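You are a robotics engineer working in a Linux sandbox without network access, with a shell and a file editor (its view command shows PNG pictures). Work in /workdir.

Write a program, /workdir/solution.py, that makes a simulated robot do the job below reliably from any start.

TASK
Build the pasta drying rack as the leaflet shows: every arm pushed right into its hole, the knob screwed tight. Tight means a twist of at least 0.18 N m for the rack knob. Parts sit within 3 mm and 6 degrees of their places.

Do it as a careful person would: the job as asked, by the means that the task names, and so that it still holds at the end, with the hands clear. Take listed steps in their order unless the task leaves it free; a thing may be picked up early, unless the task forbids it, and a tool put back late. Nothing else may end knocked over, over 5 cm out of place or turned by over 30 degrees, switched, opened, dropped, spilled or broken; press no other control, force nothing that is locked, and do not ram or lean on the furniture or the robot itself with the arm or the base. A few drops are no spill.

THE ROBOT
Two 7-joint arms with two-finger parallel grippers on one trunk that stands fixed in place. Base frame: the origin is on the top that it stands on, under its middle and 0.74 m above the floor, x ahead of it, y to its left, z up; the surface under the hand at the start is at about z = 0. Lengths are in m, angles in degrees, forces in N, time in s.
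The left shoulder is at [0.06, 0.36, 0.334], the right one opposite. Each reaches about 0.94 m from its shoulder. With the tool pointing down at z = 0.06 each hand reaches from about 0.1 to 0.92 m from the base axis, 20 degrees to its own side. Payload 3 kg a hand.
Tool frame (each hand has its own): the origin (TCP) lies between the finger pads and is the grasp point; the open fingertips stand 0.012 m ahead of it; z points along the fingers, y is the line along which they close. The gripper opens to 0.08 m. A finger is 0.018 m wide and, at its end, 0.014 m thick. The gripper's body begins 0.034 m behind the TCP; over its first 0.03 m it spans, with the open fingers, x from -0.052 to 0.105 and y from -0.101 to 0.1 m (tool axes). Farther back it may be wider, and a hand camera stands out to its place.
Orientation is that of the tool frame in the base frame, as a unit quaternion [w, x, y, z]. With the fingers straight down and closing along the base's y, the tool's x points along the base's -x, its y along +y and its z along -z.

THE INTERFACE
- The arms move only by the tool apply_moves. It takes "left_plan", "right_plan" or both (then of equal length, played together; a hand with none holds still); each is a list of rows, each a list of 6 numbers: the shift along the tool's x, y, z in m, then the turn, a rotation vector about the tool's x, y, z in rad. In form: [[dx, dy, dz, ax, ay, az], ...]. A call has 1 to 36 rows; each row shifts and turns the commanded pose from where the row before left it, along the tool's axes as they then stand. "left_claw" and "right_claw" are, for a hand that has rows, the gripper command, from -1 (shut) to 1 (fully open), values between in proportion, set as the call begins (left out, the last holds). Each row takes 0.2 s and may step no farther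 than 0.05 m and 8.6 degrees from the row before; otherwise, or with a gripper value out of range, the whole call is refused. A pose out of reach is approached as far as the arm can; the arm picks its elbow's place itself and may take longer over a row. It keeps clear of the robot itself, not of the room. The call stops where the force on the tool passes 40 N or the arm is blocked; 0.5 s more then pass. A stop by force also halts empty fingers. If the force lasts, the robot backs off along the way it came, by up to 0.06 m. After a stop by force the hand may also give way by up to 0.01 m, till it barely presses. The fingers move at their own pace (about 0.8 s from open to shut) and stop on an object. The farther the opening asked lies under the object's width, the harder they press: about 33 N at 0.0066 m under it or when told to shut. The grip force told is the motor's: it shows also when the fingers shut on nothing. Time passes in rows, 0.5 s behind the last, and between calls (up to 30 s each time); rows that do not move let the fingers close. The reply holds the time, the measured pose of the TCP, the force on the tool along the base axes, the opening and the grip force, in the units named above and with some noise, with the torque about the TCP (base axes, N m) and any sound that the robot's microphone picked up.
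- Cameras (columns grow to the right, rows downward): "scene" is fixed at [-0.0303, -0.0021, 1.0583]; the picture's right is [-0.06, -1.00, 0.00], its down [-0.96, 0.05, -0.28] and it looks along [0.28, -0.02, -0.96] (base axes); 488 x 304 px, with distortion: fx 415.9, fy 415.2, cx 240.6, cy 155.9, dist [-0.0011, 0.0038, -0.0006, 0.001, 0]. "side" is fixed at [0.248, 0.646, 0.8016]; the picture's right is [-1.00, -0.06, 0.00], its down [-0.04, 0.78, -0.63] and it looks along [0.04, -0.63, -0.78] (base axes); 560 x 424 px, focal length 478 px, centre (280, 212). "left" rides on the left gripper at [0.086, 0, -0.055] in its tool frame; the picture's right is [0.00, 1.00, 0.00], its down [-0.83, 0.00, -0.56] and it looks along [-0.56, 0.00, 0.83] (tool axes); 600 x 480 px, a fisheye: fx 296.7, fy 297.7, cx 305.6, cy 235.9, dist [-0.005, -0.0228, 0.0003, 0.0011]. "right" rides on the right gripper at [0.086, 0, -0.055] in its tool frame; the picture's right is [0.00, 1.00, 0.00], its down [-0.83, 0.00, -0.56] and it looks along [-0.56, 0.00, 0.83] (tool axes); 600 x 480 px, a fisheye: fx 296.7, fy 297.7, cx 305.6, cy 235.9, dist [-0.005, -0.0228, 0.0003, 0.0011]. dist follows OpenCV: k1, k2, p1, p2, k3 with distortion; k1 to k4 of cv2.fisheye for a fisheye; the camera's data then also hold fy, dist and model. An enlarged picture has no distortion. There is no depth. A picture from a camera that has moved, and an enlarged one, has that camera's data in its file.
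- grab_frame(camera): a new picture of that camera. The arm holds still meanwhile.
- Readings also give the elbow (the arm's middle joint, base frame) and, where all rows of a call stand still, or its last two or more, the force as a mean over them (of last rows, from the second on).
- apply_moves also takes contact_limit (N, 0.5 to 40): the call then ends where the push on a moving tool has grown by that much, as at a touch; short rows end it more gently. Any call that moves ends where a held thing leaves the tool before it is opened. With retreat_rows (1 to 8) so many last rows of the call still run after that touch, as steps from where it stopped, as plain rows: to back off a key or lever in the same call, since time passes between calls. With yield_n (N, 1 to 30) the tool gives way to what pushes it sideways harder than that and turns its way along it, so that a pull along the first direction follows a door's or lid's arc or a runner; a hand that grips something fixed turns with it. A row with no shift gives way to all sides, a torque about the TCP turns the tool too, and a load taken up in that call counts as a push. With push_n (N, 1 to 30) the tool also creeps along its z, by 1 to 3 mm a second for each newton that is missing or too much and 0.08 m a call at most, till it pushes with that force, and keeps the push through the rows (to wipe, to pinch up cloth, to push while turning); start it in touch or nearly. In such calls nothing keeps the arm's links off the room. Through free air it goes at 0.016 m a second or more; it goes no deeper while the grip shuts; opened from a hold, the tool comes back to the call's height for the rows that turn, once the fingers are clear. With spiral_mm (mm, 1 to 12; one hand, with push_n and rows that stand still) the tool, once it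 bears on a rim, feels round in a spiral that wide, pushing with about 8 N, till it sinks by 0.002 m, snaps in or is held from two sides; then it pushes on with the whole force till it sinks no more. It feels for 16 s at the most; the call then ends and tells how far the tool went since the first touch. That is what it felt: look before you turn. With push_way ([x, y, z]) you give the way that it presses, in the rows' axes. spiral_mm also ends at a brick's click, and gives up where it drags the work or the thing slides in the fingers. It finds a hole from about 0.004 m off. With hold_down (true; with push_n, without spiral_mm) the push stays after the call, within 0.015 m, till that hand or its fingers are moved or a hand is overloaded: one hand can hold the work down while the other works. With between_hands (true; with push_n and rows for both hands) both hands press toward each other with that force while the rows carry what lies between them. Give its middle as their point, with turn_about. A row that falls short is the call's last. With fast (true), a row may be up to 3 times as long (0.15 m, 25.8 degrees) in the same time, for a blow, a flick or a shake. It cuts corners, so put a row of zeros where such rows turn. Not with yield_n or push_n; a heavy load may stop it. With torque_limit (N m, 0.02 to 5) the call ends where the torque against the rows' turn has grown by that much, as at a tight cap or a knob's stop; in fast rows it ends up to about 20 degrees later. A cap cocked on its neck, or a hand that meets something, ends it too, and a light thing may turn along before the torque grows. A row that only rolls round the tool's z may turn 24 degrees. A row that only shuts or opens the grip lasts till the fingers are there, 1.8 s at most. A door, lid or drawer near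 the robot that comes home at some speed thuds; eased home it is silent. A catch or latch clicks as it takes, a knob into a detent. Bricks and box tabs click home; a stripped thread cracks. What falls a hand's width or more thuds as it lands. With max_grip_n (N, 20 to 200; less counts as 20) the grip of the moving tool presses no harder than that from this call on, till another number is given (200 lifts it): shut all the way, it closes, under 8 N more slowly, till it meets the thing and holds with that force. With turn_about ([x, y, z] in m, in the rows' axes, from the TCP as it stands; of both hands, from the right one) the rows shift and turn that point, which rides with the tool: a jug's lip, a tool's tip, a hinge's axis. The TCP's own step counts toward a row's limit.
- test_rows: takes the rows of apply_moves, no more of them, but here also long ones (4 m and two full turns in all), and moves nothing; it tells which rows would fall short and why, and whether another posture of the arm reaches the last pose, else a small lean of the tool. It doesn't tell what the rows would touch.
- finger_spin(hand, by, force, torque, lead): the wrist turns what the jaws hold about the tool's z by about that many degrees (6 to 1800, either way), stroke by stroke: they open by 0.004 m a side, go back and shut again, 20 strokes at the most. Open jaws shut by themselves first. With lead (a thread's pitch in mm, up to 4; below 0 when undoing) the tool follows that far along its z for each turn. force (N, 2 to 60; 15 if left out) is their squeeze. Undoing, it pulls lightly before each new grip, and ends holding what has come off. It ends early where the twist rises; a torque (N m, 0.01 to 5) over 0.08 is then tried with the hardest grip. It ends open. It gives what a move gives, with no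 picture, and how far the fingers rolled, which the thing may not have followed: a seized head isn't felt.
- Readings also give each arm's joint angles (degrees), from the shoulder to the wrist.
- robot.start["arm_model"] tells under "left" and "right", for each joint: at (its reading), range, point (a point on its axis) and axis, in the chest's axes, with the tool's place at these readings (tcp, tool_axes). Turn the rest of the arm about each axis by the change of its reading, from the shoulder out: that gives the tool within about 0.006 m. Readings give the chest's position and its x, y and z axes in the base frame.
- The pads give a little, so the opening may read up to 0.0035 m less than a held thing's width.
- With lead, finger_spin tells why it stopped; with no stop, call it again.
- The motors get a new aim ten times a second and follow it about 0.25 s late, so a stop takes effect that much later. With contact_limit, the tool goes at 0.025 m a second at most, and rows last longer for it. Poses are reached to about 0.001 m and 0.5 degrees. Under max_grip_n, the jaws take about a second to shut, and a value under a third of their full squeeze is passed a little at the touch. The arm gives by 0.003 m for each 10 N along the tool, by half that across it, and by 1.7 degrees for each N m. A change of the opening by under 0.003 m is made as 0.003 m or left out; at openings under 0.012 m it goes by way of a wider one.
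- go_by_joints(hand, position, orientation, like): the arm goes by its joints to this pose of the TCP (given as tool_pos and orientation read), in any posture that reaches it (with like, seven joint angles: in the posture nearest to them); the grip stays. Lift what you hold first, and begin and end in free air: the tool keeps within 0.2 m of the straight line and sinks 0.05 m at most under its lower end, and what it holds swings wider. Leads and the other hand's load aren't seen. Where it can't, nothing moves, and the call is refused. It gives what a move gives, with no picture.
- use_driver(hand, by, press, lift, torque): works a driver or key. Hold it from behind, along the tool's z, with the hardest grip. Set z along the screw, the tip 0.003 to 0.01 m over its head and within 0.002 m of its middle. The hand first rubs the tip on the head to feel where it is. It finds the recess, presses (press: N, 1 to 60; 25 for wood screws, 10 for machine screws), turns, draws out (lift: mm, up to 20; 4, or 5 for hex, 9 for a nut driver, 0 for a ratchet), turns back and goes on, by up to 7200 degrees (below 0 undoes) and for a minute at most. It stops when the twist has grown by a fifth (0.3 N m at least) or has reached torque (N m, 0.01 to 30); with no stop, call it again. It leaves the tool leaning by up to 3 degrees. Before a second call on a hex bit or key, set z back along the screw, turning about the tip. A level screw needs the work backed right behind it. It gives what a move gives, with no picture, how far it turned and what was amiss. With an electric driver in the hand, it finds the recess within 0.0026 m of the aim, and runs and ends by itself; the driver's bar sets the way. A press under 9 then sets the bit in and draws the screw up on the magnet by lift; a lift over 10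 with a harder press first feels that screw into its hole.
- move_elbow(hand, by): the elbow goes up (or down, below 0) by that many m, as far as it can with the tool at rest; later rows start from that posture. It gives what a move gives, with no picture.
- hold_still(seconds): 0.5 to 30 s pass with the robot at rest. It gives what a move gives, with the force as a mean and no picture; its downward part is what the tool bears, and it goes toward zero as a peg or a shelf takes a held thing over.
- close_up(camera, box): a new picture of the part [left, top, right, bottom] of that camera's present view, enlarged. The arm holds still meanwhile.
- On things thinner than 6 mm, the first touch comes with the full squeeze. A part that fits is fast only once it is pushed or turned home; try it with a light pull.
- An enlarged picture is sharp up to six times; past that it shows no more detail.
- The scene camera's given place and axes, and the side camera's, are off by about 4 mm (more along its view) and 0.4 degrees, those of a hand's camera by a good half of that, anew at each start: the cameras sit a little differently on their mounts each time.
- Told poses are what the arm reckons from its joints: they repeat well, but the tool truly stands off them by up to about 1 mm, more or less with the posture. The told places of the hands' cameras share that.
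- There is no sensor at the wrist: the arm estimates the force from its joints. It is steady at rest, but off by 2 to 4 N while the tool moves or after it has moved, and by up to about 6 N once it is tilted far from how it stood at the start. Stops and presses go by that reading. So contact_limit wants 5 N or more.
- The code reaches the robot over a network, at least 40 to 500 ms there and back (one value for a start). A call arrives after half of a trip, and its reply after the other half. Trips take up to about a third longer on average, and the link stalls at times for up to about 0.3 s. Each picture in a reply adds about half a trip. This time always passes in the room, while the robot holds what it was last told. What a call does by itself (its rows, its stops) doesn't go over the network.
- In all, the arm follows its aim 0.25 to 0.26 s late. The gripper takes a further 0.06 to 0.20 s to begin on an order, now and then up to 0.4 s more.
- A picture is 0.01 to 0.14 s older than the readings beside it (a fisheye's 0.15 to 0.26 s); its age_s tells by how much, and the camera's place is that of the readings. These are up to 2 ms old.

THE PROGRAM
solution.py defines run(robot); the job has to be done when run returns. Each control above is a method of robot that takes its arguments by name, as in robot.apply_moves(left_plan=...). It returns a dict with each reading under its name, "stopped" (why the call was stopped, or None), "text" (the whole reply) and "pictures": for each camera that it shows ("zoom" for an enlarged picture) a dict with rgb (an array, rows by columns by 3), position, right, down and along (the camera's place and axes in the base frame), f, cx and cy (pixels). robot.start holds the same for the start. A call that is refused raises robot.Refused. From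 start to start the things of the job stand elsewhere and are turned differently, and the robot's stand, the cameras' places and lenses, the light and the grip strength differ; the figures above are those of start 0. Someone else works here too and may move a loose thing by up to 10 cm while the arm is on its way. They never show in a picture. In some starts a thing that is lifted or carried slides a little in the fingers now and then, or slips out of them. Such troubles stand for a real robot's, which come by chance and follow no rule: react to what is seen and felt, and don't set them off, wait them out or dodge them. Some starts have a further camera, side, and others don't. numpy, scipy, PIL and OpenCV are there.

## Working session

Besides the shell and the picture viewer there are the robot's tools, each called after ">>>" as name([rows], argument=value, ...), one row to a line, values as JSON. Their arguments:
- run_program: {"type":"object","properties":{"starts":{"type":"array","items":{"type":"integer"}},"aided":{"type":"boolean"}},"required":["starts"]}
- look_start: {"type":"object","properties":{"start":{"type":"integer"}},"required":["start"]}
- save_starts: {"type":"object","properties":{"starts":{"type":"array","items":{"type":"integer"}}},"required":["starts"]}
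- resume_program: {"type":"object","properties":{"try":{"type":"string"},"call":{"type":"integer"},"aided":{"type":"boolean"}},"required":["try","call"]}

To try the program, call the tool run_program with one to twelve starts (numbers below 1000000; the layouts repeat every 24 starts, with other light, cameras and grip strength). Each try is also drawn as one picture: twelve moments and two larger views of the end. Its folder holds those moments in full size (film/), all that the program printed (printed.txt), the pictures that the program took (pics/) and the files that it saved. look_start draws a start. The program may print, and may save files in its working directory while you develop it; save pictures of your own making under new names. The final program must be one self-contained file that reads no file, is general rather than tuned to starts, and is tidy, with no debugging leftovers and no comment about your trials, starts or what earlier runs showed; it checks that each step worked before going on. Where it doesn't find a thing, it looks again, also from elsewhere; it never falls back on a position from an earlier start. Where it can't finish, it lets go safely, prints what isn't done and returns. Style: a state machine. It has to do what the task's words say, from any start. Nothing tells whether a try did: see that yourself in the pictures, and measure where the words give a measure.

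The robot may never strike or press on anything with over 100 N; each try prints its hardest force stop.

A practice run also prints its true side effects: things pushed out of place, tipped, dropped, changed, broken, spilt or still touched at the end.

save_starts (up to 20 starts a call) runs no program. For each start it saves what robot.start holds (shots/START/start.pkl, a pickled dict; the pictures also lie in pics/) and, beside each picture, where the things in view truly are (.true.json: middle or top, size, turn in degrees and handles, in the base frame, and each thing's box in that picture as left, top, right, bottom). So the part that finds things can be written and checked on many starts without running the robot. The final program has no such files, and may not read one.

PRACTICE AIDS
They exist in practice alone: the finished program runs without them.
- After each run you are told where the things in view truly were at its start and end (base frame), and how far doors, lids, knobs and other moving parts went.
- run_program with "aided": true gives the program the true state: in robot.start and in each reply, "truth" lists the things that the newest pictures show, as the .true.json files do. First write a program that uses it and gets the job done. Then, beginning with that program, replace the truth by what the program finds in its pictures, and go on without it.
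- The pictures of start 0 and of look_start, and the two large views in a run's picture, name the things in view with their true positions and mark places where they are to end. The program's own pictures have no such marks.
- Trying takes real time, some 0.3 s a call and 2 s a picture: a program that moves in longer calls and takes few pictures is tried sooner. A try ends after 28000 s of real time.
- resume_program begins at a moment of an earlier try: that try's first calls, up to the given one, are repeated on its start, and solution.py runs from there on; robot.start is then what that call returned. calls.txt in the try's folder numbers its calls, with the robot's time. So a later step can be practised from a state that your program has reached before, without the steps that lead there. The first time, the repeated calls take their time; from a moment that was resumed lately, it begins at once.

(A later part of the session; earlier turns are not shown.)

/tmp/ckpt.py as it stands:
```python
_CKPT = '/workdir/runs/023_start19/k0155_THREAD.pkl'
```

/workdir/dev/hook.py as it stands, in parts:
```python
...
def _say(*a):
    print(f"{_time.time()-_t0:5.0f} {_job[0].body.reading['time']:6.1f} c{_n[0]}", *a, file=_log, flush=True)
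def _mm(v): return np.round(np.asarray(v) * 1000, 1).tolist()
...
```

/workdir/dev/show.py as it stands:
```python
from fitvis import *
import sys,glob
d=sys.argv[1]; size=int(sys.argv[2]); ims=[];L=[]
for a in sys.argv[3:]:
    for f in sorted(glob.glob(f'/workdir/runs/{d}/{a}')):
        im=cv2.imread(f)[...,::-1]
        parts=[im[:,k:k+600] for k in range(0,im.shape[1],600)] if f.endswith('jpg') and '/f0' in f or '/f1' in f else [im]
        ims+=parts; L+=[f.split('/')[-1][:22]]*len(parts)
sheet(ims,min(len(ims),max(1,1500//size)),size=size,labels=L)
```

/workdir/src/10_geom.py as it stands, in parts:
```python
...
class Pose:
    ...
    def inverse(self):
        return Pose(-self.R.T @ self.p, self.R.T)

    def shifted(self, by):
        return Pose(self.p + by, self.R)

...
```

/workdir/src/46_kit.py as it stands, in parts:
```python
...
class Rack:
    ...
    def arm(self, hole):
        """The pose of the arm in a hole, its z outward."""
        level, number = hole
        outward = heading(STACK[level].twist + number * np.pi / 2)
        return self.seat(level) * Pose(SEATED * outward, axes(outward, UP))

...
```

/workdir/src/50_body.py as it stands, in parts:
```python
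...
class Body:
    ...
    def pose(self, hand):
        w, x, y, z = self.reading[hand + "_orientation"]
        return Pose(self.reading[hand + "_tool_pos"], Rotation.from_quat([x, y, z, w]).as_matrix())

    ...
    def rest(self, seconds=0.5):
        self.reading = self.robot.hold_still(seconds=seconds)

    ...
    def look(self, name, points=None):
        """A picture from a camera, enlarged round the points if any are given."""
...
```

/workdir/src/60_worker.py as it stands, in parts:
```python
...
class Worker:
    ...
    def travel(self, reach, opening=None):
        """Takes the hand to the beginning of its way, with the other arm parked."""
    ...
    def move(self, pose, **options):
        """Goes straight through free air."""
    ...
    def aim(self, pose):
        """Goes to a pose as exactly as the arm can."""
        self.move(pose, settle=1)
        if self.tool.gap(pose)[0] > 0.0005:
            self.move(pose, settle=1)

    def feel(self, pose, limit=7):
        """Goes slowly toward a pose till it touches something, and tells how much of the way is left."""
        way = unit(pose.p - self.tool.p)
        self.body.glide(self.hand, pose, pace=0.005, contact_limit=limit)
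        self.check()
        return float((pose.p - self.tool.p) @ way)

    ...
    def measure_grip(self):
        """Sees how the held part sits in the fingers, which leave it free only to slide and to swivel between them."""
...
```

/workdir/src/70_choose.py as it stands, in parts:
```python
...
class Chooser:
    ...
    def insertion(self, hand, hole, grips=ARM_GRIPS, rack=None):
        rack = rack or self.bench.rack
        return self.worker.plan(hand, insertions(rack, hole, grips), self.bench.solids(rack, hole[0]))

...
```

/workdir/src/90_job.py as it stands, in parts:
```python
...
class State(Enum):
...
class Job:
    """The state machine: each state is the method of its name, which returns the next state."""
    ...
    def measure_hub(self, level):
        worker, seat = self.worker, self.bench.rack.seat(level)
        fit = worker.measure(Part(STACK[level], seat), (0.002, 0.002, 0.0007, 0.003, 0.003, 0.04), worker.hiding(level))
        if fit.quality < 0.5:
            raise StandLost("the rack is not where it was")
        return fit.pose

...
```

```bash
cd /workdir && cat src/48_find.py src/40_camera.py; cat dev/hook.py dev/resume.sh dev/build.sh; ls runs/030_start19 | tail -40
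```

```text
# ---------------------------------------------------------------- finding things


def level_grid(low, high, pitch, height):
    """Points in a level plane; rows run along y and columns along x."""
    x, y = np.meshgrid(np.arange(low[0], high[0], pitch), np.arange(low[1], high[1], pitch))
    return np.dstack([x, y, np.full_like(x, height)])


def warmth(rgb):
    """How far a colour is from blue toward red, whatever its brightness; wood is warm."""
    return np.log((rgb[..., 0] + 4.0) / (rgb[..., 2] + 4.0))


def greenness(rgb):
    return np.log((rgb[..., 1] + 4.0) / (rgb[..., 0] + 4.0))


def colours_at(picture, points):
    return sample(picture.rgb, np.clip(picture.project(points), 0, picture.size - 1)[None])[0]


class Room:
    """The tabletop's extent, and the walls and the leaflet that stand where it ends."""

    PITCH = 0.01

    def __init__(self, pictures):
        grid = level_grid((0.15, -1.1), (1.0, 0.6), self.PITCH, 0.0)
        table = np.zeros(grid.shape[:2], bool)
        for picture in pictures:
            seen = picture.shows(grid.reshape(-1, 3)).reshape(table.shape)
            tone = warmth(sample(smooth(picture.rgb.astype(np.float32), 1), picture.project(grid)))
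            near = tone[seen & (grid[..., 0] < 0.55) & (np.abs(grid[..., 1]) < 0.4)]
            table |= seen & (tone > np.percentile(near, 75) - 0.25)
        table = cv2.morphologyEx(table.astype(np.uint8), cv2.MORPH_OPEN, np.ones((3, 3))) > 0
        x, y = grid[0, :, 0], grid[:, 0, 1]
        reach = np.where(table, x, -np.inf).max(1)
        along = np.convolve(table.sum(1) >= 8, np.ones(5), "same") > 2.5
        self.right, self.left = y[along].min() - self.PITCH / 2, y[along].max()
        self.front = np.percentile(reach[along], 75) + self.PITCH / 2
        short = along & (reach < self.front - 0.1) & (reach > self.front - 0.3)
        count, labels = cv2.connectedComponents(short.astype(np.uint8)[None])
        widest = labels[0] == 1 + np.argmax(np.bincount(labels[0], minlength=2)[1:])
        self.solids = Obstacles(planes=[(UP, 0.0), (-heading(0), -self.front), (heading(np.pi / 2), self.right)])
        self.solids += self._overhang(0.25, 0.72) + self._overhang(0.12, 0.58) + POLE
        self.leaflet = None
        if widest.sum() * self.PITCH > 0.1:
            self.leaflet = (np.median(reach[widest]), y[widest].min() - 0.02, y[widest].max() + 0.02)
            self.solids += self._easel(*self.leaflet)

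    def _overhang(self, depth, height):
        """Space by the front wall that is kept free for a shelf."""
        return Obstacles(boxes=[(Pose((self.front, 0, height + 0.5)), np.array([depth, 2, 0.5]))])

    def _easel(self, foot, right, left):
        slope = np.array([self.front - 0.05 - foot, 0, LEAFLET_HEIGHT])
        turn = axes(slope, heading(0))
        middle = np.array([foot, (right + left) / 2, 0]) + slope / 2 + 0.1 * turn[:, 0]
        return Obstacles(boxes=[(Pose(middle, turn), np.array([0.1, (left - right) / 2, np.linalg.norm(slope) / 2]))])

    def holds(self, points):
        """Which of the points lie over the open table."""
        return self.solids.distance(points * (1, 1, 0) + 0.02 * UP) > 0.005


class Overhead:
    """A picture redrawn as the table would look from straight above, in which shapes are sought by their outlines."""

    HEIGHT = 0.022

    def __init__(self, picture, room, pitch=0.001):
        self.picture, self.pitch = picture, pitch
        coarse = level_grid((-0.15, -1.0), (0.8, 0.8), 0.01, self.HEIGHT).reshape(-1, 3)
        coarse = coarse[room.holds(coarse) & (unit(picture.frame.p - coarse)[:, 2] > 0.6)]
        coarse = coarse[picture.shows(coarse)]
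        self.empty = len(coarse) < 10
        if self.empty:
            return
        low = coarse.min(0)[:2] - 0.02
        self.grid = level_grid(low, coarse.max(0)[:2] + 0.02, pitch, self.HEIGHT)
        marks = np.zeros(self.grid.shape[:2], np.uint8)
        marks[tuple(np.round((coarse[:, :2] - low) / pitch).astype(int).T[::-1])] = 1
        self.seen = (cv2.dilate(marks, np.ones((int(0.011 / pitch) + 1,) * 2)) > 0) & picture.frames(self.grid)
        self.rgb = sample(smooth(picture.rgb.astype(np.float32), 0.6), picture.project(self.grid))
        field = Edges(self.rgb, 0.9).field(1.5) * self.seen[..., None]
        self.field = field / np.maximum(np.linalg.norm(field, axis=2, keepdims=True), 1)

    def guesses(self, shape, rests, count, least=0.25):
        """The likeliest poses of a shape that lies in one of these ways."""
        if self.empty:
            return []
        scores, heights = [], []
        for rest in rests:
            points, tangents = shape.outline(rest.inverse()(5 * UP + 0.01))
            points, tangents = rest(points), tangents @ rest.R.T
            low = points[:, 2] < rest.p[2] + 0.03
            points, normals = points[low], doubled(unit(np.cross(tangents[low], UP)[:, :2]))
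            cells = np.round(points[:, 1::-1] / self.pitch).astype(int)
            half = np.abs(cells).max(0)
            kernel = np.zeros((*(2 * half + 1), 2), np.float32)
            np.add.at(kernel, tuple((cells + half).T), normals / len(points))
            scores.append(sum(cv2.filter2D(self.field[..., k], -1, kernel[..., k], borderType=cv2.BORDER_CONSTANT)
                              for k in range(2)))
            heights.append(points[:, 2].mean())
        which, best = np.argmax(scores, 0), np.max(scores, 0) * self.seen
        peak = (best >= cv2.dilate(best, np.ones((17, 17)))) & (best > least)
        eye, out = self.picture.frame.p, []
        for row, column in np.argwhere(peak)[np.argsort(-best[peak])][:count]:
            k = which[row, column]
            place = eye + (self.grid[row, column] - eye) * (eye[2] - heights[k]) / (eye[2] - self.HEIGHT)
            out.append((best[row, column], rests[k].shifted(flat(place))))
        return out


def leaning(height, tilt, count, period=2 * np.pi):
    """Poses at this height whose axes lean by the tilt, all round."""
    return [Pose(height * UP, rot(tilt * heading(angle))) for angle in np.arange(count) * period / count]


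# How the parts usually lie: kind, resting poses, doubt along the part's own axes, and guesses to try in a picture.
USUAL_RESTS = [
    (WHITE, leaning(0.017, 0, 1), (0.004, 0.004, 0.005, 0.12, 0.12, 0), 4),
    (SPACER, leaning(0.015, 0, 1) + leaning(0.017, 0.45, 8), (0.004, 0.004, 0.005, 0.15, 0.15, 0), 4),
    (KNOB, leaning(0.021, 0, 1), (0.004, 0.004, 0.005, 0.05, 0.05, 0), 3),
    (ARM, [Pose(0.02 * UP, axes(heading(angle), UP)) for angle in np.arange(45) * np.pi / 45],
     (0.007, 0.005, 0.007, 0.03, 0.02, 0), 12),
]


def kind_by_colour(picture, kind, pose, white):
    """Tells the hubs apart, and the other parts from what is not of wood, against the colour of something white."""
    inside = np.vstack([ring(0.65 * kind.radius, z, 8)[0] for z in np.linspace(-0.85, 0.85, 9) * kind.half])
    colours = colours_at(picture, pose(inside))
    if kind not in HUBS:
        return kind if np.percentile(warmth(colours), 20) > warmth(white) + 0.15 else None
    shade = np.median(greenness(colours)) - greenness(white)
    return GREEN if shade > 0.12 else RED if shade < -0.4 else WHITE


def find_parts(picture, room, rests, white):
    """The parts that lie wholly in the picture; the same one may be found more than once."""
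    overhead, parts = Overhead(picture, room), []
    for kind, poses, spread, count in rests:
        for score, guess in overhead.guesses(kind.rough, poses, count):
            fit = Fit([picture], kind.rough, guess, spread, guess.R).search(480)
            if fit.quality > 0.58 and fit.seen > 0.92 and (kind is not ARM or fit.ends > 0.25):
                if found := kind_by_colour(picture, kind, fit.pose, white):
                    parts.append(Part(found, fit.pose, fit.quality + score / 2))
    return parts
# ---------------------------------------------------------------- pictures


def smooth(image, sigma):
    return cv2.GaussianBlur(image, (0, 0), sigma)


def sample(image, pixels):
    """The image's values at these (column, row) places; zero outside it."""
    at = np.asarray(pixels, np.float32)
    return cv2.remap(image, at, None, cv2.INTER_LINEAR, borderMode=cv2.BORDER_CONSTANT)


def doubled(normal):
    """A direction as its doubled angle, in which opposite directions are the same."""
    x, y = normal[..., 0], normal[..., 1]
    return np.stack([x * x - y * y, 2 * x * y], -1)


class Edges:
    """The edges of an image, judged by contrast relative to the brightness so that shade matters little."""

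    def __init__(self, rgb, sigma=1.2):
        image = smooth(rgb.astype(np.float32), sigma)
        level = smooth(image, 4 * sigma) + 12
        self.dx = cv2.Sobel(image, -1, 1, 0, scale=sigma / 8) / level
        self.dy = cv2.Sobel(image, -1, 0, 1, scale=sigma / 8) / level
        self.faint = max(0.012, 3 * float(np.median(np.linalg.norm(self.dx[::4, ::4], axis=2))))
        self.blurred = {}

    @cached_property
    def lines(self):
        """Thin edges, as doubled directions of a length that saturates with the contrast."""
        dx, dy = self.dx, self.dy
        tensor = np.dstack([(dx * dx - dy * dy).sum(2), 2 * (dx * dy).sum(2)])
        power = np.linalg.norm(tensor, axis=2)
        angle = np.arctan2(tensor[..., 1], tensor[..., 0]) / 2
        grid = np.dstack(np.meshgrid(np.arange(power.shape[1]), np.arange(power.shape[0])))
        normal = np.dstack([np.cos(angle), np.sin(angle)])
        crest = (power >= sample(power, grid + normal)) & (power > sample(power, grid - normal))
        beside = np.minimum(sample(power, grid + 3 * normal), sample(power, grid - 3 * normal))
        sharp = np.maximum(power - beside, 0) * crest
        return (tensor / (power[..., None] + 1e-12) * (sharp / (sharp + self.faint ** 2))[..., None]).astype(np.float32)

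    def field(self, blur):
        """The thin edges spread by a blur, each with a crest of about one."""
        if blur not in self.blurred:
            self.blurred[blur] = smooth(self.lines, blur) * np.float32(2.5 * blur)
        return self.blurred[blur]

    def support(self, pixels, normals, blur):
        """For each row of outline points, how well edges of their direction lie under each."""
        return np.clip((sample(self.field(blur), pixels) * doubled(normals)).sum(-1), -0.5, 1)

    def nearest(self, pixels, normals, reach):
        """Offset along each normal to the likeliest edge within reach, and that edge's clearness."""
        steps = np.arange(-reach - 1, reach + 1.25, 0.5)
        at = pixels[:, None] + steps[:, None] * normals[:, None]
        dx, dy = sample(self.dx, at), sample(self.dy, at)
        nx, ny = normals[:, 0, None, None], normals[:, 1, None, None]
        across, along = ((dx * nx + dy * ny) ** 2).sum(2), ((dy * nx - dx * ny) ** 2).sum(2)
        power = np.maximum(across - 3 * along, 0)
        before, peak, after = across[:, :-4], across[:, 2:-2], across[:, 4:]
        crest = (peak >= across[:, 1:-3]) & (peak > across[:, 3:-1])
        clear = crest * (power / (power + self.faint ** 2))[:, 2:-2]
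        rows, best = np.arange(len(at)), np.argmax(clear / (1 + (steps[2:-2] / reach) ** 2), axis=1)
        shift = (after - before) / (2 * np.maximum(2 * peak - before - after, 1e-12))
        return steps[2:-2][best] + np.clip(shift[rows, best], -0.5, 0.5), clear[rows, best]


class Picture:
    """A picture with its camera (x right, y down, z along the view) and the solids that may block the view."""

    def __init__(self, data, correction=None, blockers=None):
        self.rgb = data["rgb"]
        self.told = Pose(data["position"], axes(np.array(data["along"]), np.array(data["right"])))
        self.frame = self.told * correction if correction else self.told
        self.focal = np.array([data["f"], data.get("fy", data["f"])])
        self.centre = np.array([data["cx"], data["cy"]]) - 0.5
        self.fisheye = data["dist"] if data.get("model") == "fisheye" else None
        self.size = np.array(self.rgb.shape[1::-1])
        self.blockers = blockers or Obstacles()

    @cached_property
    def edges(self):
        return Edges(self.rgb, 0.8 if self.fisheye is not None else 1.2)

    def project(self, points, frame=None):
        frame = frame or self.frame
        local = (points - frame.p) @ frame.R
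        if self.fisheye is None:
            return self.centre + self.focal * local[..., :2] / np.maximum(local[..., 2:], 1e-4)
        radius = np.linalg.norm(local[..., :2], axis=-1, keepdims=True) + 1e-12
        angle = np.arctan2(radius, local[..., 2:])
        bent = angle * np.polyval([*self.fisheye[::-1], 1], np.minimum(angle, 1.2) ** 2)
        return self.centre + self.focal * local[..., :2] * bent / radius

    def frames(self, points):
        """Which of the points fall inside the picture."""
        pixels = self.project(points)
        inside = ((pixels > 4) & (pixels < self.size - 5)).all(-1)
        return inside & (unit(points - self.frame.p) @ self.frame.z > 0.53)

    def shows(self, points, others=None):
        """Which of the points are inside the picture and not hidden."""
        seen = self.frames(points)
        solids = self.blockers + others if others else self.blockers
        seen[seen] = ~solids.blocks(points[seen], self.frame.p)
        return seen
import time as _time, json as _json, os as _os
_log = open('log.txt', 'w'); _t0 = _time.time(); _n = [0]; _job = [None]; _truth = [[]]
def _say(*a):
    print(f"{_time.time()-_t0:5.0f} {_job[0].body.reading['time']:6.1f} c{_n[0]}", *a, file=_log, flush=True)
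def _mm(v): return np.round(np.asarray(v) * 1000, 1).tolist()
class _Spy:
    def __init__(self, robot): self.r = robot; self.start = robot.start; self.Refused = robot.Refused
    def __getattr__(self, name):
        f = getattr(self.r, name)
        def call(**k):
            try: out = f(**k)
            except self.Refused as e:
                _say('REFUSED', name, str(e)[:300]); raise
            _n[0] += 1
            if out.get('truth'): _truth[0] = out['truth']
            if out.get('stopped'): _say('STOP', name, out['stopped'][:110].split('; the comm')[0])
            if name == 'finger_spin': _say('SPIN', out['text'][:600].replace('\n', ' | '))
            for line in out.get('text', '').split('\n'):
                if 'sound' in line.lower() or 'heard' in line.lower(): _say('SOUND', line[:200])
            return out
        return call
def _draw(fit, tag):
    ims = []
    for p in fit.pictures:
        im = (255 * (p.rgb / 255.0) ** 0.7).astype(np.uint8).copy()
        t = Trace(p, fit.shape, fit.pose, np.eye(3), fit.others)
        if len(t.points):
            miss, clear = p.edges.nearest(t.pixels, t.normals, 2)
            for (u, v), a, c in zip(t.pixels, miss, clear):
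                cv2.circle(im, (int(u * 16), int(v * 16)), 20, (0, 255, 255) if c > 0.4 and abs(a) < 1.5 else (255, 0, 255), -1, cv2.LINE_AA, 4)
        ims.append(cv2.resize(im, (600, 600)))
    cv2.imwrite(f'f{_n[0]:04d}_{tag}.jpg', np.hstack(ims)[..., ::-1])
_refine = Fit.refine
def _logged(self):
    import sys
    out = _refine(self); f = sys._getframe(1)
    if f.f_code.co_name == 'search': f = f.f_back
    who = f.f_code.co_name
    if who != 'find_parts':
        o = self.offset(); tr = ''
        if _truth[0]:
            t = min(_truth[0], key=lambda t: np.linalg.norm((np.array(t['centre']) - (self.pose.p if self.shape.top < 0.2 else self.pose.p + 0.141 * UP))))
            tr = f"true {t['name'][-9:]} {_mm(self.pose.p - t['centre'])} yaw {t['yaw']} tilt {t['tilt']}"
        _say(f'  fit {who} q{self.quality:.2f} s{self.seen:.2f} p{_mm(self.pose.p)} d{_mm(o[:3])} {np.degrees(o[3:]).round(1).tolist()} yaw{np.degrees(bearing(self.pose.x)):.1f}', tr)
        _draw(self, who)
    return out
Fit.refine = _logged
def _wrap(cls, name, fmt):
    f = getattr(cls, name)
    def g(self, *a, **k):
        try: out = f(self, *a, **k)
        except Setback as e:
            if cls is Job: _say('SETBACK', name, e)
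            raise
        fmt(self, a, out); return out
    setattr(cls, name, g)
def _parts(j): return ' '.join(f"{p.kind.name[:3]}({p.pose.p[0]:.3f},{p.pose.p[1]:.3f},{p.pose.p[2]*1e3:.0f},q{p.quality:.2f})" for p in j.bench.parts)
def _state(name):
    def fmt(j, a, out):
        extra = ''
        if name == 'choose' and out is State.PICK:
            e = j.errand; extra = f"{e.part.kind.name} {_mm(e.part.pose.p)} {e.reach.hand} {e.then.name} {e.hole} score {e.score:.2f} q{np.degrees(e.reach.posture).round().tolist()}"
        if name == 'search': extra = _parts(j)
        if name == 'survey': r = j.bench.room; extra = f'{r.front:.3f} {r.right:.3f} {r.left:.3f} {r.leaflet}'
        if name == 'calibrate': extra = str({h: (_mm(j.body.correction[h].p), np.degrees(rotvec(j.body.correction[h].R)).round(2).tolist()) for h in HANDS}) + f' yaw {np.degrees(bearing(j.bench.rack.pose.x)):.1f}'
        _say(name.upper(), '->', out.name, extra)
        j.state = out; _dump(j, f'k{_n[0]:04d}_{out.name}.pkl')
    return fmt
for _s in State:
    if _s is not State.END: _wrap(Job, _s.name.lower(), _state(_s.name.lower()))
_wrap(Worker, 'feel', lambda w, a, out: _say('  feel left', round(out * 1000, 1), 'F', w.body.force(w.hand).tolist(), 'off', _mm((a[0].inverse() * w.tool).p)))
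_wrap(Worker, 'grope', lambda w, a, out: _say('  grope', out, _mm(w.tool.p), w.body.force(w.hand).tolist()))
_wrap(Worker, 'shut', lambda w, a, out: _say('  shut', w.body.opening(w.hand)))
_wrap(Worker, 'travel', lambda w, a, out: _say('  at', w.hand, f'{a[0].score:.2f}', _mm(w.tool.p), 'dq', np.degrees(np.abs(w.body.joints(w.hand) - a[0].posture).max()).round()))
import pickle as _pickle, gzip as _gzip
def _dump(j, path):
    names = {id(v): k for k, v in globals().items() if isinstance(v, (Kind, Shape)) or (isinstance(v, type) and v.__module__ == Job.__module__)}
    class P(_pickle.Pickler):
        def persistent_id(self, o):
            if isinstance(o, State): return ('state', o.name)
            if isinstance(o, _Spy): return ('robot', '')
            if isinstance(o, BaseException) or o is j.body.reading: return ('none', '')
            if isinstance(o, np.ndarray) and o.dtype == np.uint8 and o.ndim == 3: return ('none', '')
            if id(o) in names: return ('global', names[id(o)])
    with _gzip.open(path, 'wb', 1) as f: P(f).dump(j)
def _load(path, robot):
    class U(_pickle.Unpickler):
        def persistent_load(self, t): return State[t[1]] if t[0] == 'state' else robot if t[0] == 'robot' else None if t[0] == 'none' else globals()[t[1]]
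    j = U(_gzip.open(path, 'rb')).load(); j.body.reading = robot.start
    return j
def run(robot):
    if globals().get('_CKPT'):
        j = _job[0] = _load(_CKPT, _Spy(robot)); _n[0] = int(_os.path.basename(_CKPT)[1:5]); j.body.rest()
    else:
        j = _job[0] = Job(_Spy(robot))
    _pre = globals().get('_prepare')
    if _pre: _pre(j)
    j.run()
    if j.bench: cv2.imwrite('bare.png', j.bench.bare.astype(np.uint8) * 255)
#!/bin/bash
# resume.sh <run dir> <checkpoint prefix> [extra files]
cd /workdir; f=$(ls /workdir/runs/$1/$2*.pkl | tail -1); shift; shift
echo "_CKPT = '$f'" > /tmp/ckpt.py; dev/build.sh dev/hook.py /tmp/ckpt.py "$@"; echo $f
#!/bin/bash
# build.sh [extra files]: joins src/ (and the extra files) into solution.py
cd /workdir
python3 - "$@" <<'P'
import glob,sys
files=sorted(glob.glob('src/*.py'))+sys.argv[1:]
parts=[open(f).read().strip('\n') for f in files]
out=parts[0]+'\n\n'+parts[1]+'\n\n\n'+'\n\n\n'.join(parts[2:])+'\n'
open('solution.py','w').write(out)
P
python3 -m py_compile solution.py
bare.png
calls.txt
f0161_measure_stand.jpg
f0162_measure_grip.jpg
f0169_measure.jpg
f0175_measure.jpg
f0180_measure_grip.jpg
f0183_measure.jpg
f0185_measure_grip.jpg
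f0193_measure.jpg
f0194_measure.jpg
f0197_measure.jpg
f0202_measure_grip.jpg
f0206_measure.jpg
f0208_measure_grip.jpg
f0216_measure.jpg
f0217_measure.jpg
f0223_measure.jpg
f0228_measure_grip.jpg
f0233_measure.jpg
f0235_measure_grip.jpg
f0243_measure.jpg
f0244_measure.jpg
film
film.png
k0169_CHOOSE.pkl
k0169_PICK.pkl
k0180_INSERT.pkl
k0194_CHOOSE.pkl
k0194_PICK.pkl
k0202_INSERT.pkl
k0217_CHOOSE.pkl
k0217_PICK.pkl
k0228_INSERT.pkl
k0244_END.pkl
k0244_FINISH.pkl
log.txt
pics
printed.txt
solution.py
```

```bash
cd /workdir && ./py dev/show.py runs/030_start19 480 'f0233*' 'f0235*' 'f0243*' 'f0244*' 'f0185*' 'f0208*'; ls runs/030_start19/film; tail -22 runs/030_start19/calls.txt | cut -c1-260
```

```text
00_250s.png
01_266s.png
02_266s.png
03_280s.png
04_296s.png
05_313s.png
06_313s.png
07_331s.png
08_350s.png
09_369s.png
10_369s.png
11_386s.png
223 356.2 s close_up
224 357.7 s apply_moves
225 360.2 s apply_moves
226 361.6 s apply_moves
227 363.9 s apply_moves
228 364.1 s close_up
229 367.0 s go_by_joints
230 368.9 s go_by_joints
231 370.8 s go_by_joints
232 372.2 s apply_moves
233 372.6 s close_up
234 374.7 s apply_moves
235 375.0 s close_up
236 376.5 s apply_moves
237 377.7 s apply_moves
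238 378.9 s apply_moves
239 380.5 s apply_moves
240 381.7 s apply_moves
241 382.9 s apply_moves
242 384.9 s apply_moves
243 385.3 s close_up
244 386.0 s close_upTraceback (most recent call last):
  File "/workdir/dev/show.py", line 9, in <module>
    sheet(ims,min(len(ims),max(1,1500//size)),size=size,labels=L)
    ~~~~~^^^^^^^^^^^^^^^^^^^^^^^^^^^^^^^^^^^^^^^^^^^^^^^^^^^^^^^^
  File "/workdir/dev/fitvis.py", line 19, in sheet
    hh=max(i.shape[0] for i in ims); ww=max(i.shape[1] for i in ims)
ValueError: max() iterable argument is empty
```

View /workdir/dev/v.png

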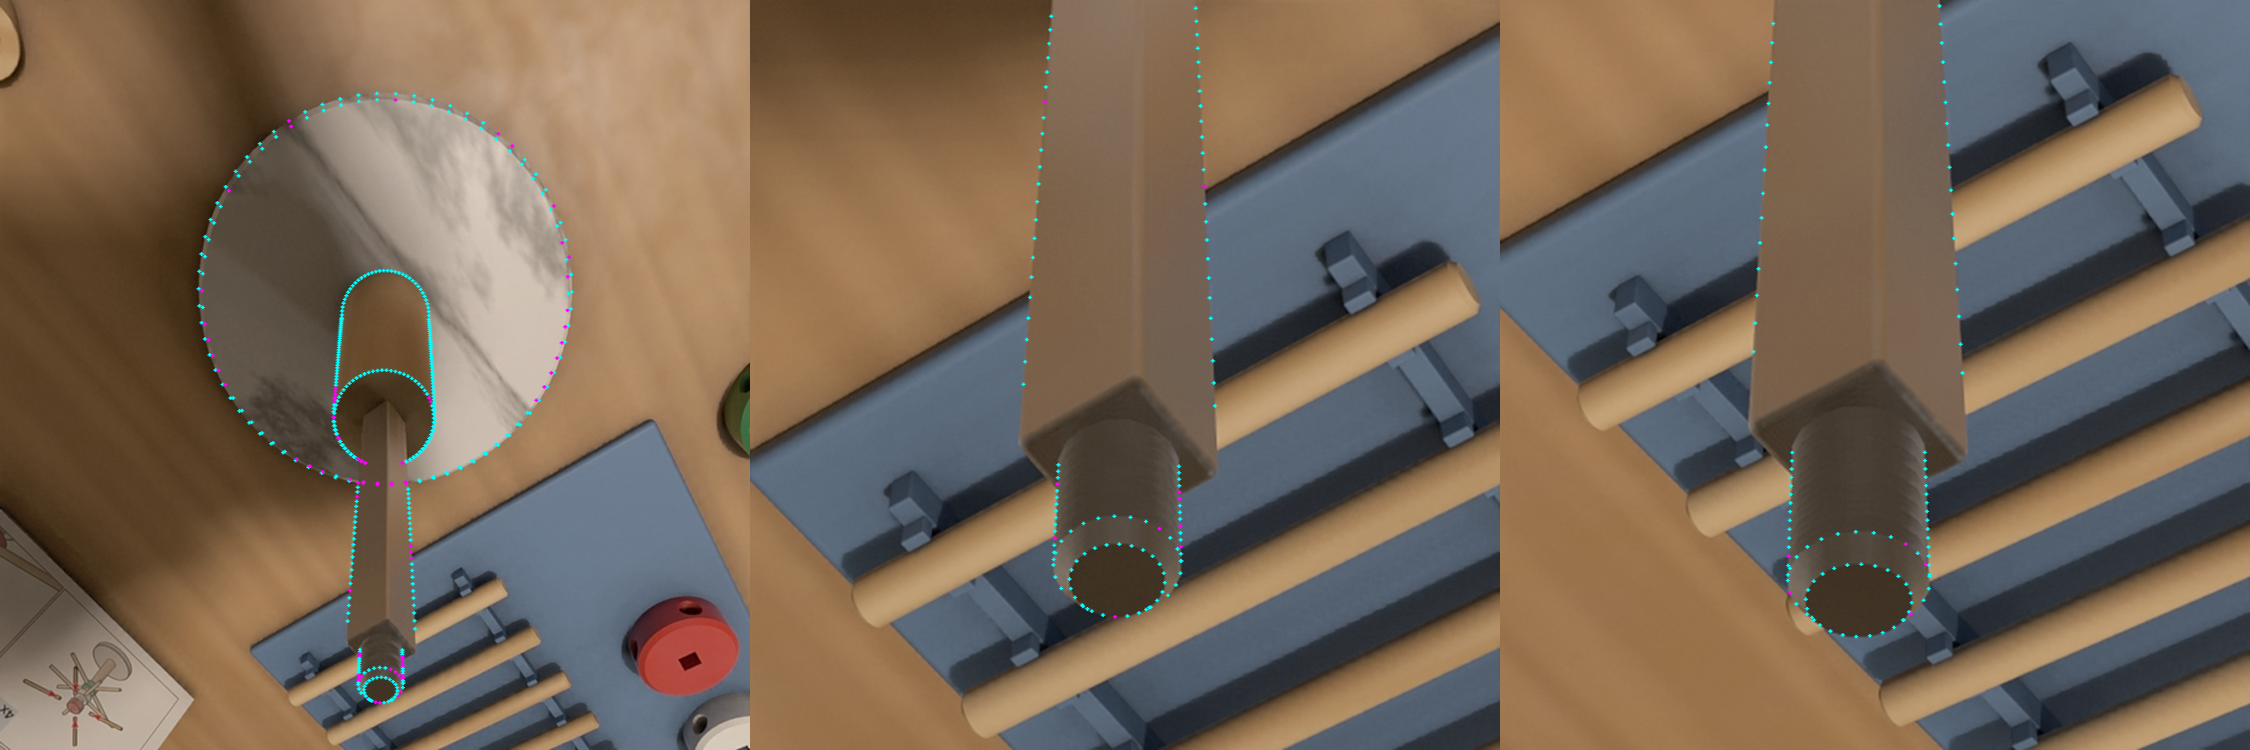

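```bash
cd /workdir && cat dev/show.py; ./py dev/show.py 030_start19 480 'f0233*' 'f0235*' 'f0243*' 'f0244*' 'f0185*' 'f0208*'
```

```text
from fitvis import *
import sys,glob
d=sys.argv[1]; size=int(sys.argv[2]); ims=[];L=[]
for a in sys.argv[3:]:
    for f in sorted(glob.glob(f'/workdir/runs/{d}/{a}')):
        im=cv2.imread(f)[...,::-1]
        parts=[im[:,k:k+600] for k in range(0,im.shape[1],600)] if f.endswith('jpg') and '/f0' in f or '/f1' in f else [im]
        ims+=parts; L+=[f.split('/')[-1][:22]]*len(parts)
sheet(ims,min(len(ims),max(1,1500//size)),size=size,labels=L)
```

View /workdir/dev/v.png

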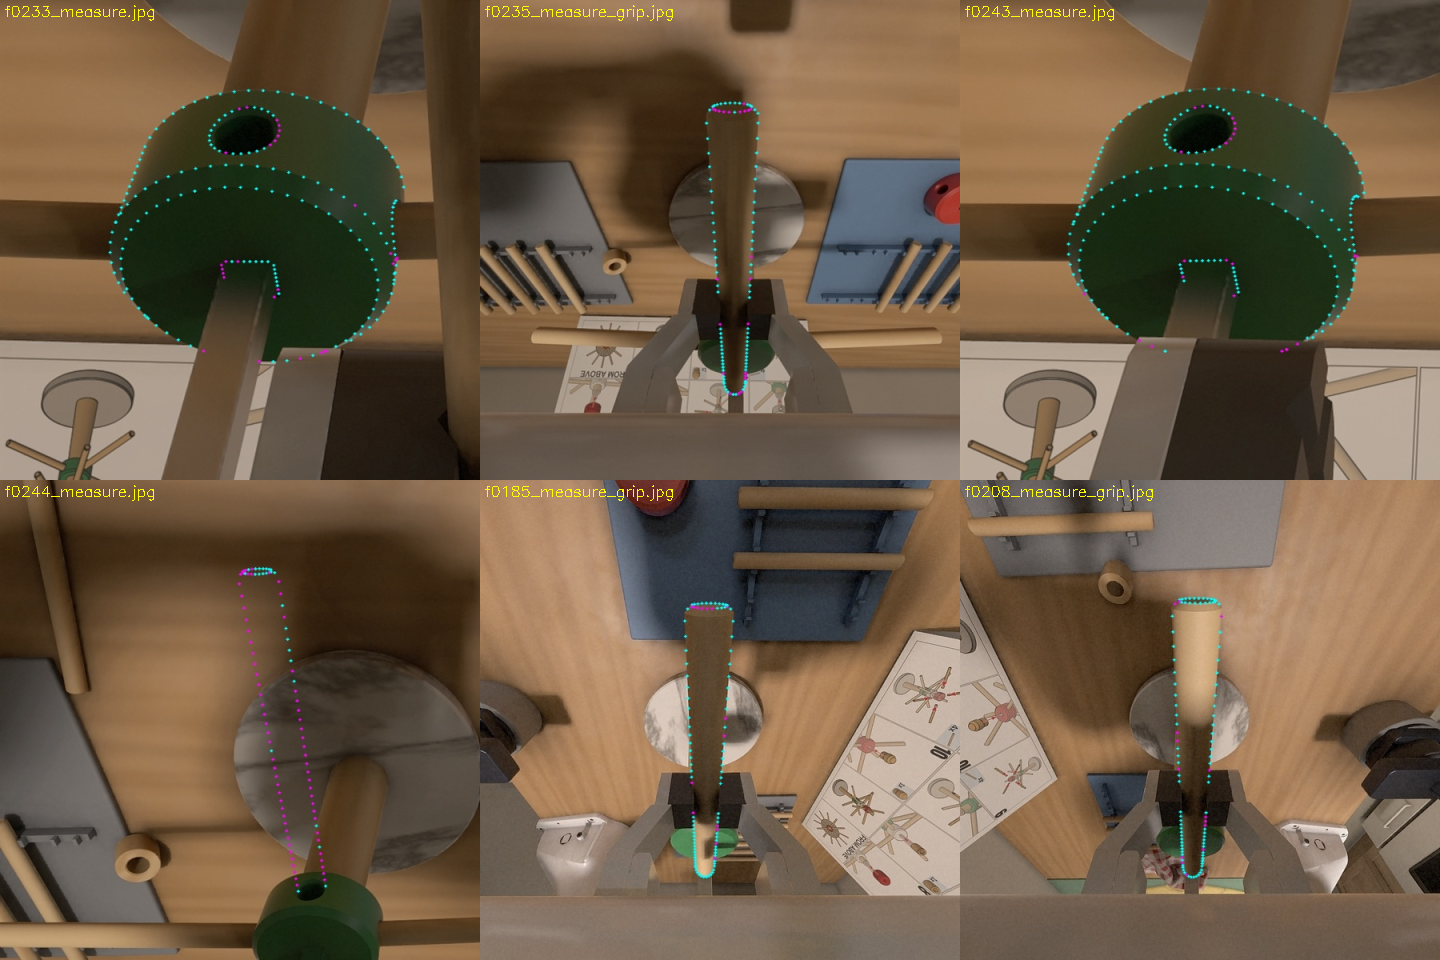

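```bash
cd /workdir && python3 - <<'P'
s=open('dev/hook.py').read()
s=s.replace("""            if out.get('truth'): _truth[0] = out['truth']
""","""            if out.get('truth'): _truth[0] = out['truth']
            if 'left_tool_pos' in out:
                h = k.get('hand') or ('left' if 'left_plan' in k else 'right' if 'right_plan' in k else _job[0].worker.hand if _job[0].worker else 'left')
                rows = k.get(h + '_plan', [])
                print(_n[0], f"{out['time']:.1f}", name[:5], h[0], len(rows), _mm(out[h + '_tool_pos']), np.round(out[h + '_orientation'], 4).tolist(), 'F', out[h + '_force'], 'M', out[h + '_moment'], 'w', out[h + '_width'], 'q', out[h + '_joint angles'], (out.get('stopped') or '')[:300], file=_mlog, flush=True)
""")
s=s.replace("_log = open('log.txt', 'w');","_log = open('log.txt', 'w'); _mlog = open('moves.txt', 'w');")
open('dev/hook.py','w').write(s)
P
cat /tmp/corr.py; cat > /tmp/t1.py <<'P'
def _insert(self):
    worker, rack, hole = self.worker, self.bench.rack, self.errand.hole
    level = hole[0]
    reach = self.chooser.insertion(worker.hand, hole, [(worker.held.pose, 0)])
    worker.travel(reach)
    view, above, before = reach.way.leads
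    seat = self.measure_hub(level) * rack.seat(level).inverse() * rack.arm(hole)
    worker.move((seat * worker.held.pose.inverse()).shifted(above), settle=1)
    goal = seat * worker.measure_grip().inverse()
    _say('goal', _mm(goal.p), _mm(seat.p), seat.z)
    worker.move(goal.shifted(before))
    worker.aim(goal.shifted(before))
    for d in (0.021, 0.018, 0.015, 0.012, 0.008, 0.004, 0.0, -0.002):
        worker.feel(goal.shifted(d * seat.z), 10)
        self.body.rest()
        worker.look()
        t = [t for t in _truth[0] if 'hub' in t['name'] and t['centre'][2] > 0.1]
        _say(d, t[0]['centre'], t[0]['yaw'], t[0]['tilt'])
    return State.END
Job.insert = _insert
P
dev/resume.sh 030_start19 k0228 /tmp/t1.py
```

```text
def _prepare(j):
    j.body.correction['right'] = Pose(np.array([1.2, -2.6, -1.5]) / 1e3, rot(np.radians([-0.24, -0.012, -0.055])))
    j.body.correction['left'] = Pose(np.array([-2.05, 1.75, 4.4]) / 1e3, rot(np.radians([-0.11, 0, 0.084])))
/workdir/runs/030_start19/k0228_INSERT.pkl
```

>>> resume_program(try="030_start19", call=228, aided=true)

```text
start 19: the program ran to its end; ended at 401 s after 34 calls; force stops 0; side effects: rack arm1 is still touched; picture: runs/031_start19/film.png
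truly, at the start (base frame, m): pasta rack stand middle [0.29, -0.016, 0.141], turned -179.0 degrees; green rack hub middle [0.146, 0.134, 0.013], turned 118.0 degrees; rack arm middle [0.39, 0.34, 0.024], turned 0.0 degrees; rack arm middle [0.396, -0.234, 0.024], turned 2.0 degrees; rack arm middle [0.39, 0.3, 0.024], turned 0.0 degrees; rack arm middle [0.397, -0.273, 0.024], turned 2.0 degrees; rack spacer middle [0.251, -0.23, 0.019], turned -111.0 degrees; white rack hub middle [0.248, 0.33, 0.021], turned -60.0 degrees; rack arm middle [0.39, 0.26, 0.024], turned 0.0 degrees; rack arm middle [0.398, -0.313, 0.024], turned 2.0 degrees; rack arm middle [0.39, 0.22, 0.024], turned 0.0 degrees; rack arm middle [0.4, -0.353, 0.024], turned 2.0 degrees; rack spacer middle [0.361, -0.192, 0.016], turned 17.0 degrees; red rack hub middle [0.248, 0.24, 0.021], turned -30.0 degrees; rack arm middle [0.39, 0.18, 0.024], turned 0.0 degrees; rack arm middle [0.401, -0.393, 0.024], turned 2.0 degrees
truly, at the end (base frame, m): pasta rack stand middle [0.292, -0.017, 0.141], turned -179.0 degrees; green rack hub middle [0.292, -0.017, 0.164], turned 91.0 degrees; rack arm middle [0.39, 0.34, 0.024], turned 0.0 degrees; rack arm middle [0.206, -0.018, 0.163], turned 0.0 degrees; rack arm middle [0.39, 0.3, 0.024], turned 0.0 degrees; rack arm middle [0.397, -0.274, 0.024], turned 2.0 degrees; rack spacer middle [0.498, 0.467, 0.011], turned -6.0 degrees; white rack hub middle [0.248, 0.33, 0.021], turned -60.0 degrees; rack arm middle [0.39, 0.26, 0.024], turned 0.0 degrees; rack arm middle [0.398, -0.314, 0.024], turned 2.0 degrees; rack arm middle [0.39, 0.22, 0.024], turned 0.0 degrees; rack arm middle [0.4, -0.354, 0.024], turned 2.0 degrees; rack spacer middle [0.361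, -0.192, 0.016], turned 17.0 degrees; red rack hub middle [0.248, 0.24, 0.021], turned -30.0 degrees; rack arm middle [0.293, -0.104, 0.161], turned -89.0 degrees; rack arm middle [0.401, -0.394, 0.024], turned 2.0 degrees
```

```bash
cd /workdir && cut -c1-200 runs/031_start19/log.txt; cut -c1-250 runs/031_start19/moves.txt
```

```text
  156  373.3 c233   at right 0.52 [180.5, 42.6, 297.4] dq 1.0
  158  373.3 c234   fit measure q0.82 s0.89 p[290.9, -17.1, 162.5] d[0.7, -0.4, -0.5] [0.1, 0.0, -0.5] yaw0.2 true  rack hub [0.9, -0.1, -0.5] yaw 91.0 tilt 0
  162  375.8 c236   fit measure_grip q0.80 s0.91 p[180.8, -18.2, 202.4] d[-0.1, 0.3, -0.3] [-0.0, -0.2, -0.1] yaw107.3 true rack arm [-0.2, -0.2, 0.4] yaw 0.0 tilt 1
  162  375.8 c236 goal [205.2, -17.2, 166.4] [204.9, -17.4, 162.5] [-9.99993471e-01 -3.60149098e-03  2.96390013e-04]
  166  380.1 c239   feel left -0.1 F [1.4, -0.8, 1.2] off [-0.1, 0.3, -0.3]
  169  381.4 c241 0.021 [0.29, -0.017, 0.163] 91.0 0
  171  382.9 c242   feel left 0.2 F [0.1, 0.0, 1.1] off [0.2, -0.6, -0.1]
  174  384.2 c244 0.018 [0.29, -0.017, 0.163] 91.0 0
  176  385.7 c245   feel left -0.6 F [0.3, 1.3, 2.0] off [-0.6, 0.1, 0.1]
  179  387.0 c247 0.015 [0.29, -0.017, 0.163] 92.0 1
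  181  388.4 c248   feel left 0.3 F [-0.2, 0.9, 1.8] off [0.3, -0.1, -0.3]
  184  389.7 c250 0.012 [0.29, -0.017, 0.163] 91.0 1
  186  391.3 c251   feel left -0.3 F [1.1, 0.5, 1.0] off [-0.3, 0.4, 0.5]
  189  392.6 c253 0.008 [0.29, -0.017, 0.163] 91.0 0
  191  394.1 c254   feel left 0.1 F [0.8, -0.7, 1.3] off [0.1, -0.4, 0.3]
  194  395.4 c256 0.004 [0.29, -0.017, 0.163] 91.0 0
  196  396.8 c257   feel left 1.0 F [-3.8, -1.3, 1.3] off [1.0, 0.2, 0.0]
  199  398.1 c259 0.0 [0.29, -0.017, 0.163] 91.0 0
  200  399.5 c260   feel left 1.1 F [-8.8, -0.8, 3.2] off [1.1, -0.3, -0.4]
  203  400.8 c262 -0.002 [0.292, -0.017, 0.164] 91.0 0
229 365.2 hold_ r 0 [395.9, -233.7, 103.0] [-0.001, -0.016, 1.0, 0.002] F [2.0, 0.1, -1.7] M [0.04, 0.16, -0.02] w 0.0105 q [-11.4, -1.2, 32.6, 163.5, 2.8, 17.5, 16.7] 
230 368.1 go_by r 0 [396.9, -233.8, 359.9] [0.0, -0.016, 1.0, 0.003] F [2.1, 0.9, 0.2] M [-0.17, 0.08, -0.1] w 0.0105 q [-11.4, -39.9, 27.5, 147.3, 18.6, 70.1, 2.1] 
231 370.0 go_by r 0 [328.7, -76.1, 333.2] [0.0, -0.014, 1.0, 0.004] F [1.4, -0.5, 1.0] M [-0.03, 0.22, 0.01] w 0.0105 q [22.2, -30.2, 22.4, 146.3, 12.9, 62.2, 34.2] 
232 371.9 go_by r 0 [180.0, 42.7, 297.3] [0.001, -0.008, 1.0, 0.002] F [2.5, -0.1, -0.4] M [0.04, 0.32, -0.11] w 0.0105 q [54.0, -20.9, 18.9, 145.1, 8.1, 54.8, 66.2] 
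233 373.3 apply r 3 [180.5, 42.6, 297.4] [0.001, -0.007, 1.0, 0.002] F [2.4, -0.1, -0.3] M [0.04, 0.35, -0.12] w 0.0105 q [53.9, -20.9, 18.9, 145.1, 8.1, 54.8, 66.2] 
235 375.8 apply r 5 [181.1, -17.9, 206.3] [0.001, 0.002, 1.0, -0.002] F [1.1, 0.3, 0.1] M [-0.14, 0.48, -0.05] w 0.0105 q [53.4, -21.1, 18.8, 160.7, 10.2, 39.9, 63.3] 
237 377.7 apply r 2 [181.0, -17.4, 166.5] [0.0, -0.004, 1.0, 0.003] F [2.4, 0.8, 1.3] M [-0.16, 0.23, -0.03] w 0.0105 q [52.5, -14.2, 20.0, 162.5, 9.6, 30.9, 63.4] 
238 378.9 apply r 2 [180.9, -17.5, 166.6] [0.0, 0.001, 1.0, 0.003] F [2.5, 1.1, 1.7] M [0.0, 0.28, -0.01] w 0.0105 q [52.4, -14.3, 20.1, 162.5, 9.6, 31.0, 63.9] 
239 380.1 apply r 1 [184.3, -16.9, 166.7] [0.001, -0.002, 1.0, -0.001] F [1.4, -0.8, 1.2] M [0.02, 0.0, 0.04] w 0.0105 q [52.0, -13.8, 20.0, 162.0, 8.8, 31.4, 63.6] 
240 381.4 hold_ r 0 [184.3, -16.9, 166.7] [0.001, -0.002, 1.0, 0.0] F [1.5, -0.8, 1.3] M [0.01, 0.17, 0.05] w 0.0105 q [52.0, -13.8, 20.0, 162.0, 8.9, 31.3, 63.6] 
242 382.9 apply r 1 [187.0, -17.8, 166.5] [0.001, -0.002, 1.0, 0.0] F [0.1, 0.0, 1.1] M [-0.05, 0.26, -0.12] w 0.0105 q [51.7, -13.8, 19.8, 162.0, 8.8, 31.3, 63.2] 
243 384.2 hold_ r 0 [186.9, -17.8, 166.5] [0.001, -0.002, 1.0, 0.0] F [0.5, -0.1, 1.4] M [-0.03, 0.3, -0.11] w 0.0105 q [51.7, -13.8, 19.8, 162.0, 8.8, 31.3, 63.2] 
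245 385.7 apply r 1 [190.8, -17.1, 166.3] [0.002, 0.003, 1.0, 0.004] F [0.3, 1.3, 2.0] M [-0.25, 0.22, -0.1] w 0.0105 q [51.4, -13.5, 19.5, 162.0, 8.8, 30.5, 63.2] 
246 387.0 hold_ r 0 [190.7, -17.2, 166.3] [0.002, 0.002, 1.0, 0.004] F [0.3, 1.3, 2.5] M [-0.24, 0.2, -0.07] w 0.0105 q [51.4, -13.6, 19.6, 162.1, 8.8, 30.5, 63.1] 
248 388.4 apply r 1 [192.9, -17.3, 166.7] [-0.001, -0.002, 1.0, -0.001] F [-0.2, 0.9, 1.8] M [-0.1, 0.08, -0.08] w 0.0105 q [51.2, -13.3, 19.4, 161.5, 8.4, 31.4, 62.6] 
249 389.7 hold_ r 0 [193.1, -17.2, 166.7] [-0.001, -0.002, 1.0, -0.001] F [0.2, 1.2, 1.4] M [-0.12, 0.06, -0.08] w 0.0105 q [51.2, -13.2, 19.3, 161.5, 8.5, 31.4, 62.6] 
251 391.3 apply r 1 [197.5, -16.8, 165.9] [0.0, -0.002, 1.0, 0.003] F [1.1, 0.5, 1.0] M [-0.2, 0.17, -0.07] w 0.0105 q [50.9, -12.9, 18.9, 161.5, 8.5, 30.6, 61.9] 
252 392.6 hold_ r 0 [197.3, -16.8, 165.9] [0.0, -0.002, 1.0, 0.003] F [1.0, 0.4, 1.1] M [-0.17, 0.16, -0.07] w 0.0105 q [50.9, -12.9, 18.9, 161.5, 8.5, 30.6, 61.9] 
254 394.1 apply r 1 [201.1, -17.6, 166.1] [-0.001, -0.003, 1.0, 0.003] F [0.8, -0.7, 1.3] M [-0.03, 0.19, 0.01] w 0.0105 q [50.6, -12.8, 18.6, 161.3, 8.4, 30.7, 61.3] 
255 395.4 hold_ r 0 [201.2, -17.6, 166.1] [-0.001, -0.002, 1.0, 0.003] F [1.0, -1.0, 1.0] M [-0.01, 0.18, 0.03] w 0.0105 q [50.6, -12.8, 18.6, 161.3, 8.4, 30.7, 61.4] 
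257 396.8 apply r 1 [204.2, -17.0, 166.4] [-0.003, 0.001, 1.0, 0.0] F [-3.8, -1.3, 1.3] M [0.1, 0.13, -0.05] w 0.0105 q [50.2, -12.3, 18.5, 160.7, 8.1, 31.4, 61.4] 
258 398.1 hold_ r 0 [204.2, -16.9, 166.4] [-0.003, 0.001, 1.0, 0.0] F [-3.8, -1.3, 1.1] M [0.11, 0.09, -0.05] w 0.0105 q [50.2, -12.3, 18.5, 160.7, 8.0, 31.4, 61.4] 
260 399.5 apply r 1 [206.1, -17.4, 166.8] [0.002, -0.001, 1.0, -0.001] F [-8.8, -0.8, 3.2] M [0.07, 0.21, 0.08] w 0.0105 q [49.8, -12.5, 18.7, 160.8, 7.1, 31.2, 61.8] 
261 400.8 hold_ r 0 [206.2, -17.3, 166.9] [0.002, -0.001, 1.0, -0.001] F [-8.2, -1.1, 2.2] M [0.02, 0.19, 0.06] w 0.0105 q [49.8, -12.4, 18.7, 160.7, 7.2, 31.3, 61.8] 
```

```bash
cd /workdir && ls runs/031_start19/pics | tail -30 | tr '\n' ' '; ./py - <<'P'
import cv2,glob,numpy as np
fs=sorted(glob.glob('/workdir/runs/031_start19/pics/*right.png'))
print(fs)
ims=[cv2.imread(f) for f in (fs[-8],fs[-1])]
cv2.imwrite('/workdir/dev/v.png',np.hstack([cv2.resize((255*(i[120:480,120:480]/255.)**0.7).astype(np.uint8),None,fx=2,fy=2,interpolation=cv2.INTER_CUBIC) for i in ims]))
P
```

```text
268_zoom.json 268_zoom.png 275_zoom.json 275_zoom.png 277_zoom.json 277_zoom.png 282_right.json 282_right.png 285_right.json 285_right.png 288_right.json 288_right.png 292_right.json 292_right.png 295_right.json 295_right.png 298_right.json 298_right.png 301_right.json 301_right.png 304_right.json 304_right.png ['/workdir/runs/031_start19/pics/282_right.png', '/workdir/runs/031_start19/pics/285_right.png', '/workdir/runs/031_start19/pics/288_right.png', '/workdir/runs/031_start19/pics/292_right.png', '/workdir/runs/031_start19/pics/295_right.png', '/workdir/runs/031_start19/pics/298_right.png', '/workdir/runs/031_start19/pics/301_right.png', '/workdir/runs/031_start19/pics/304_right.png']
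```

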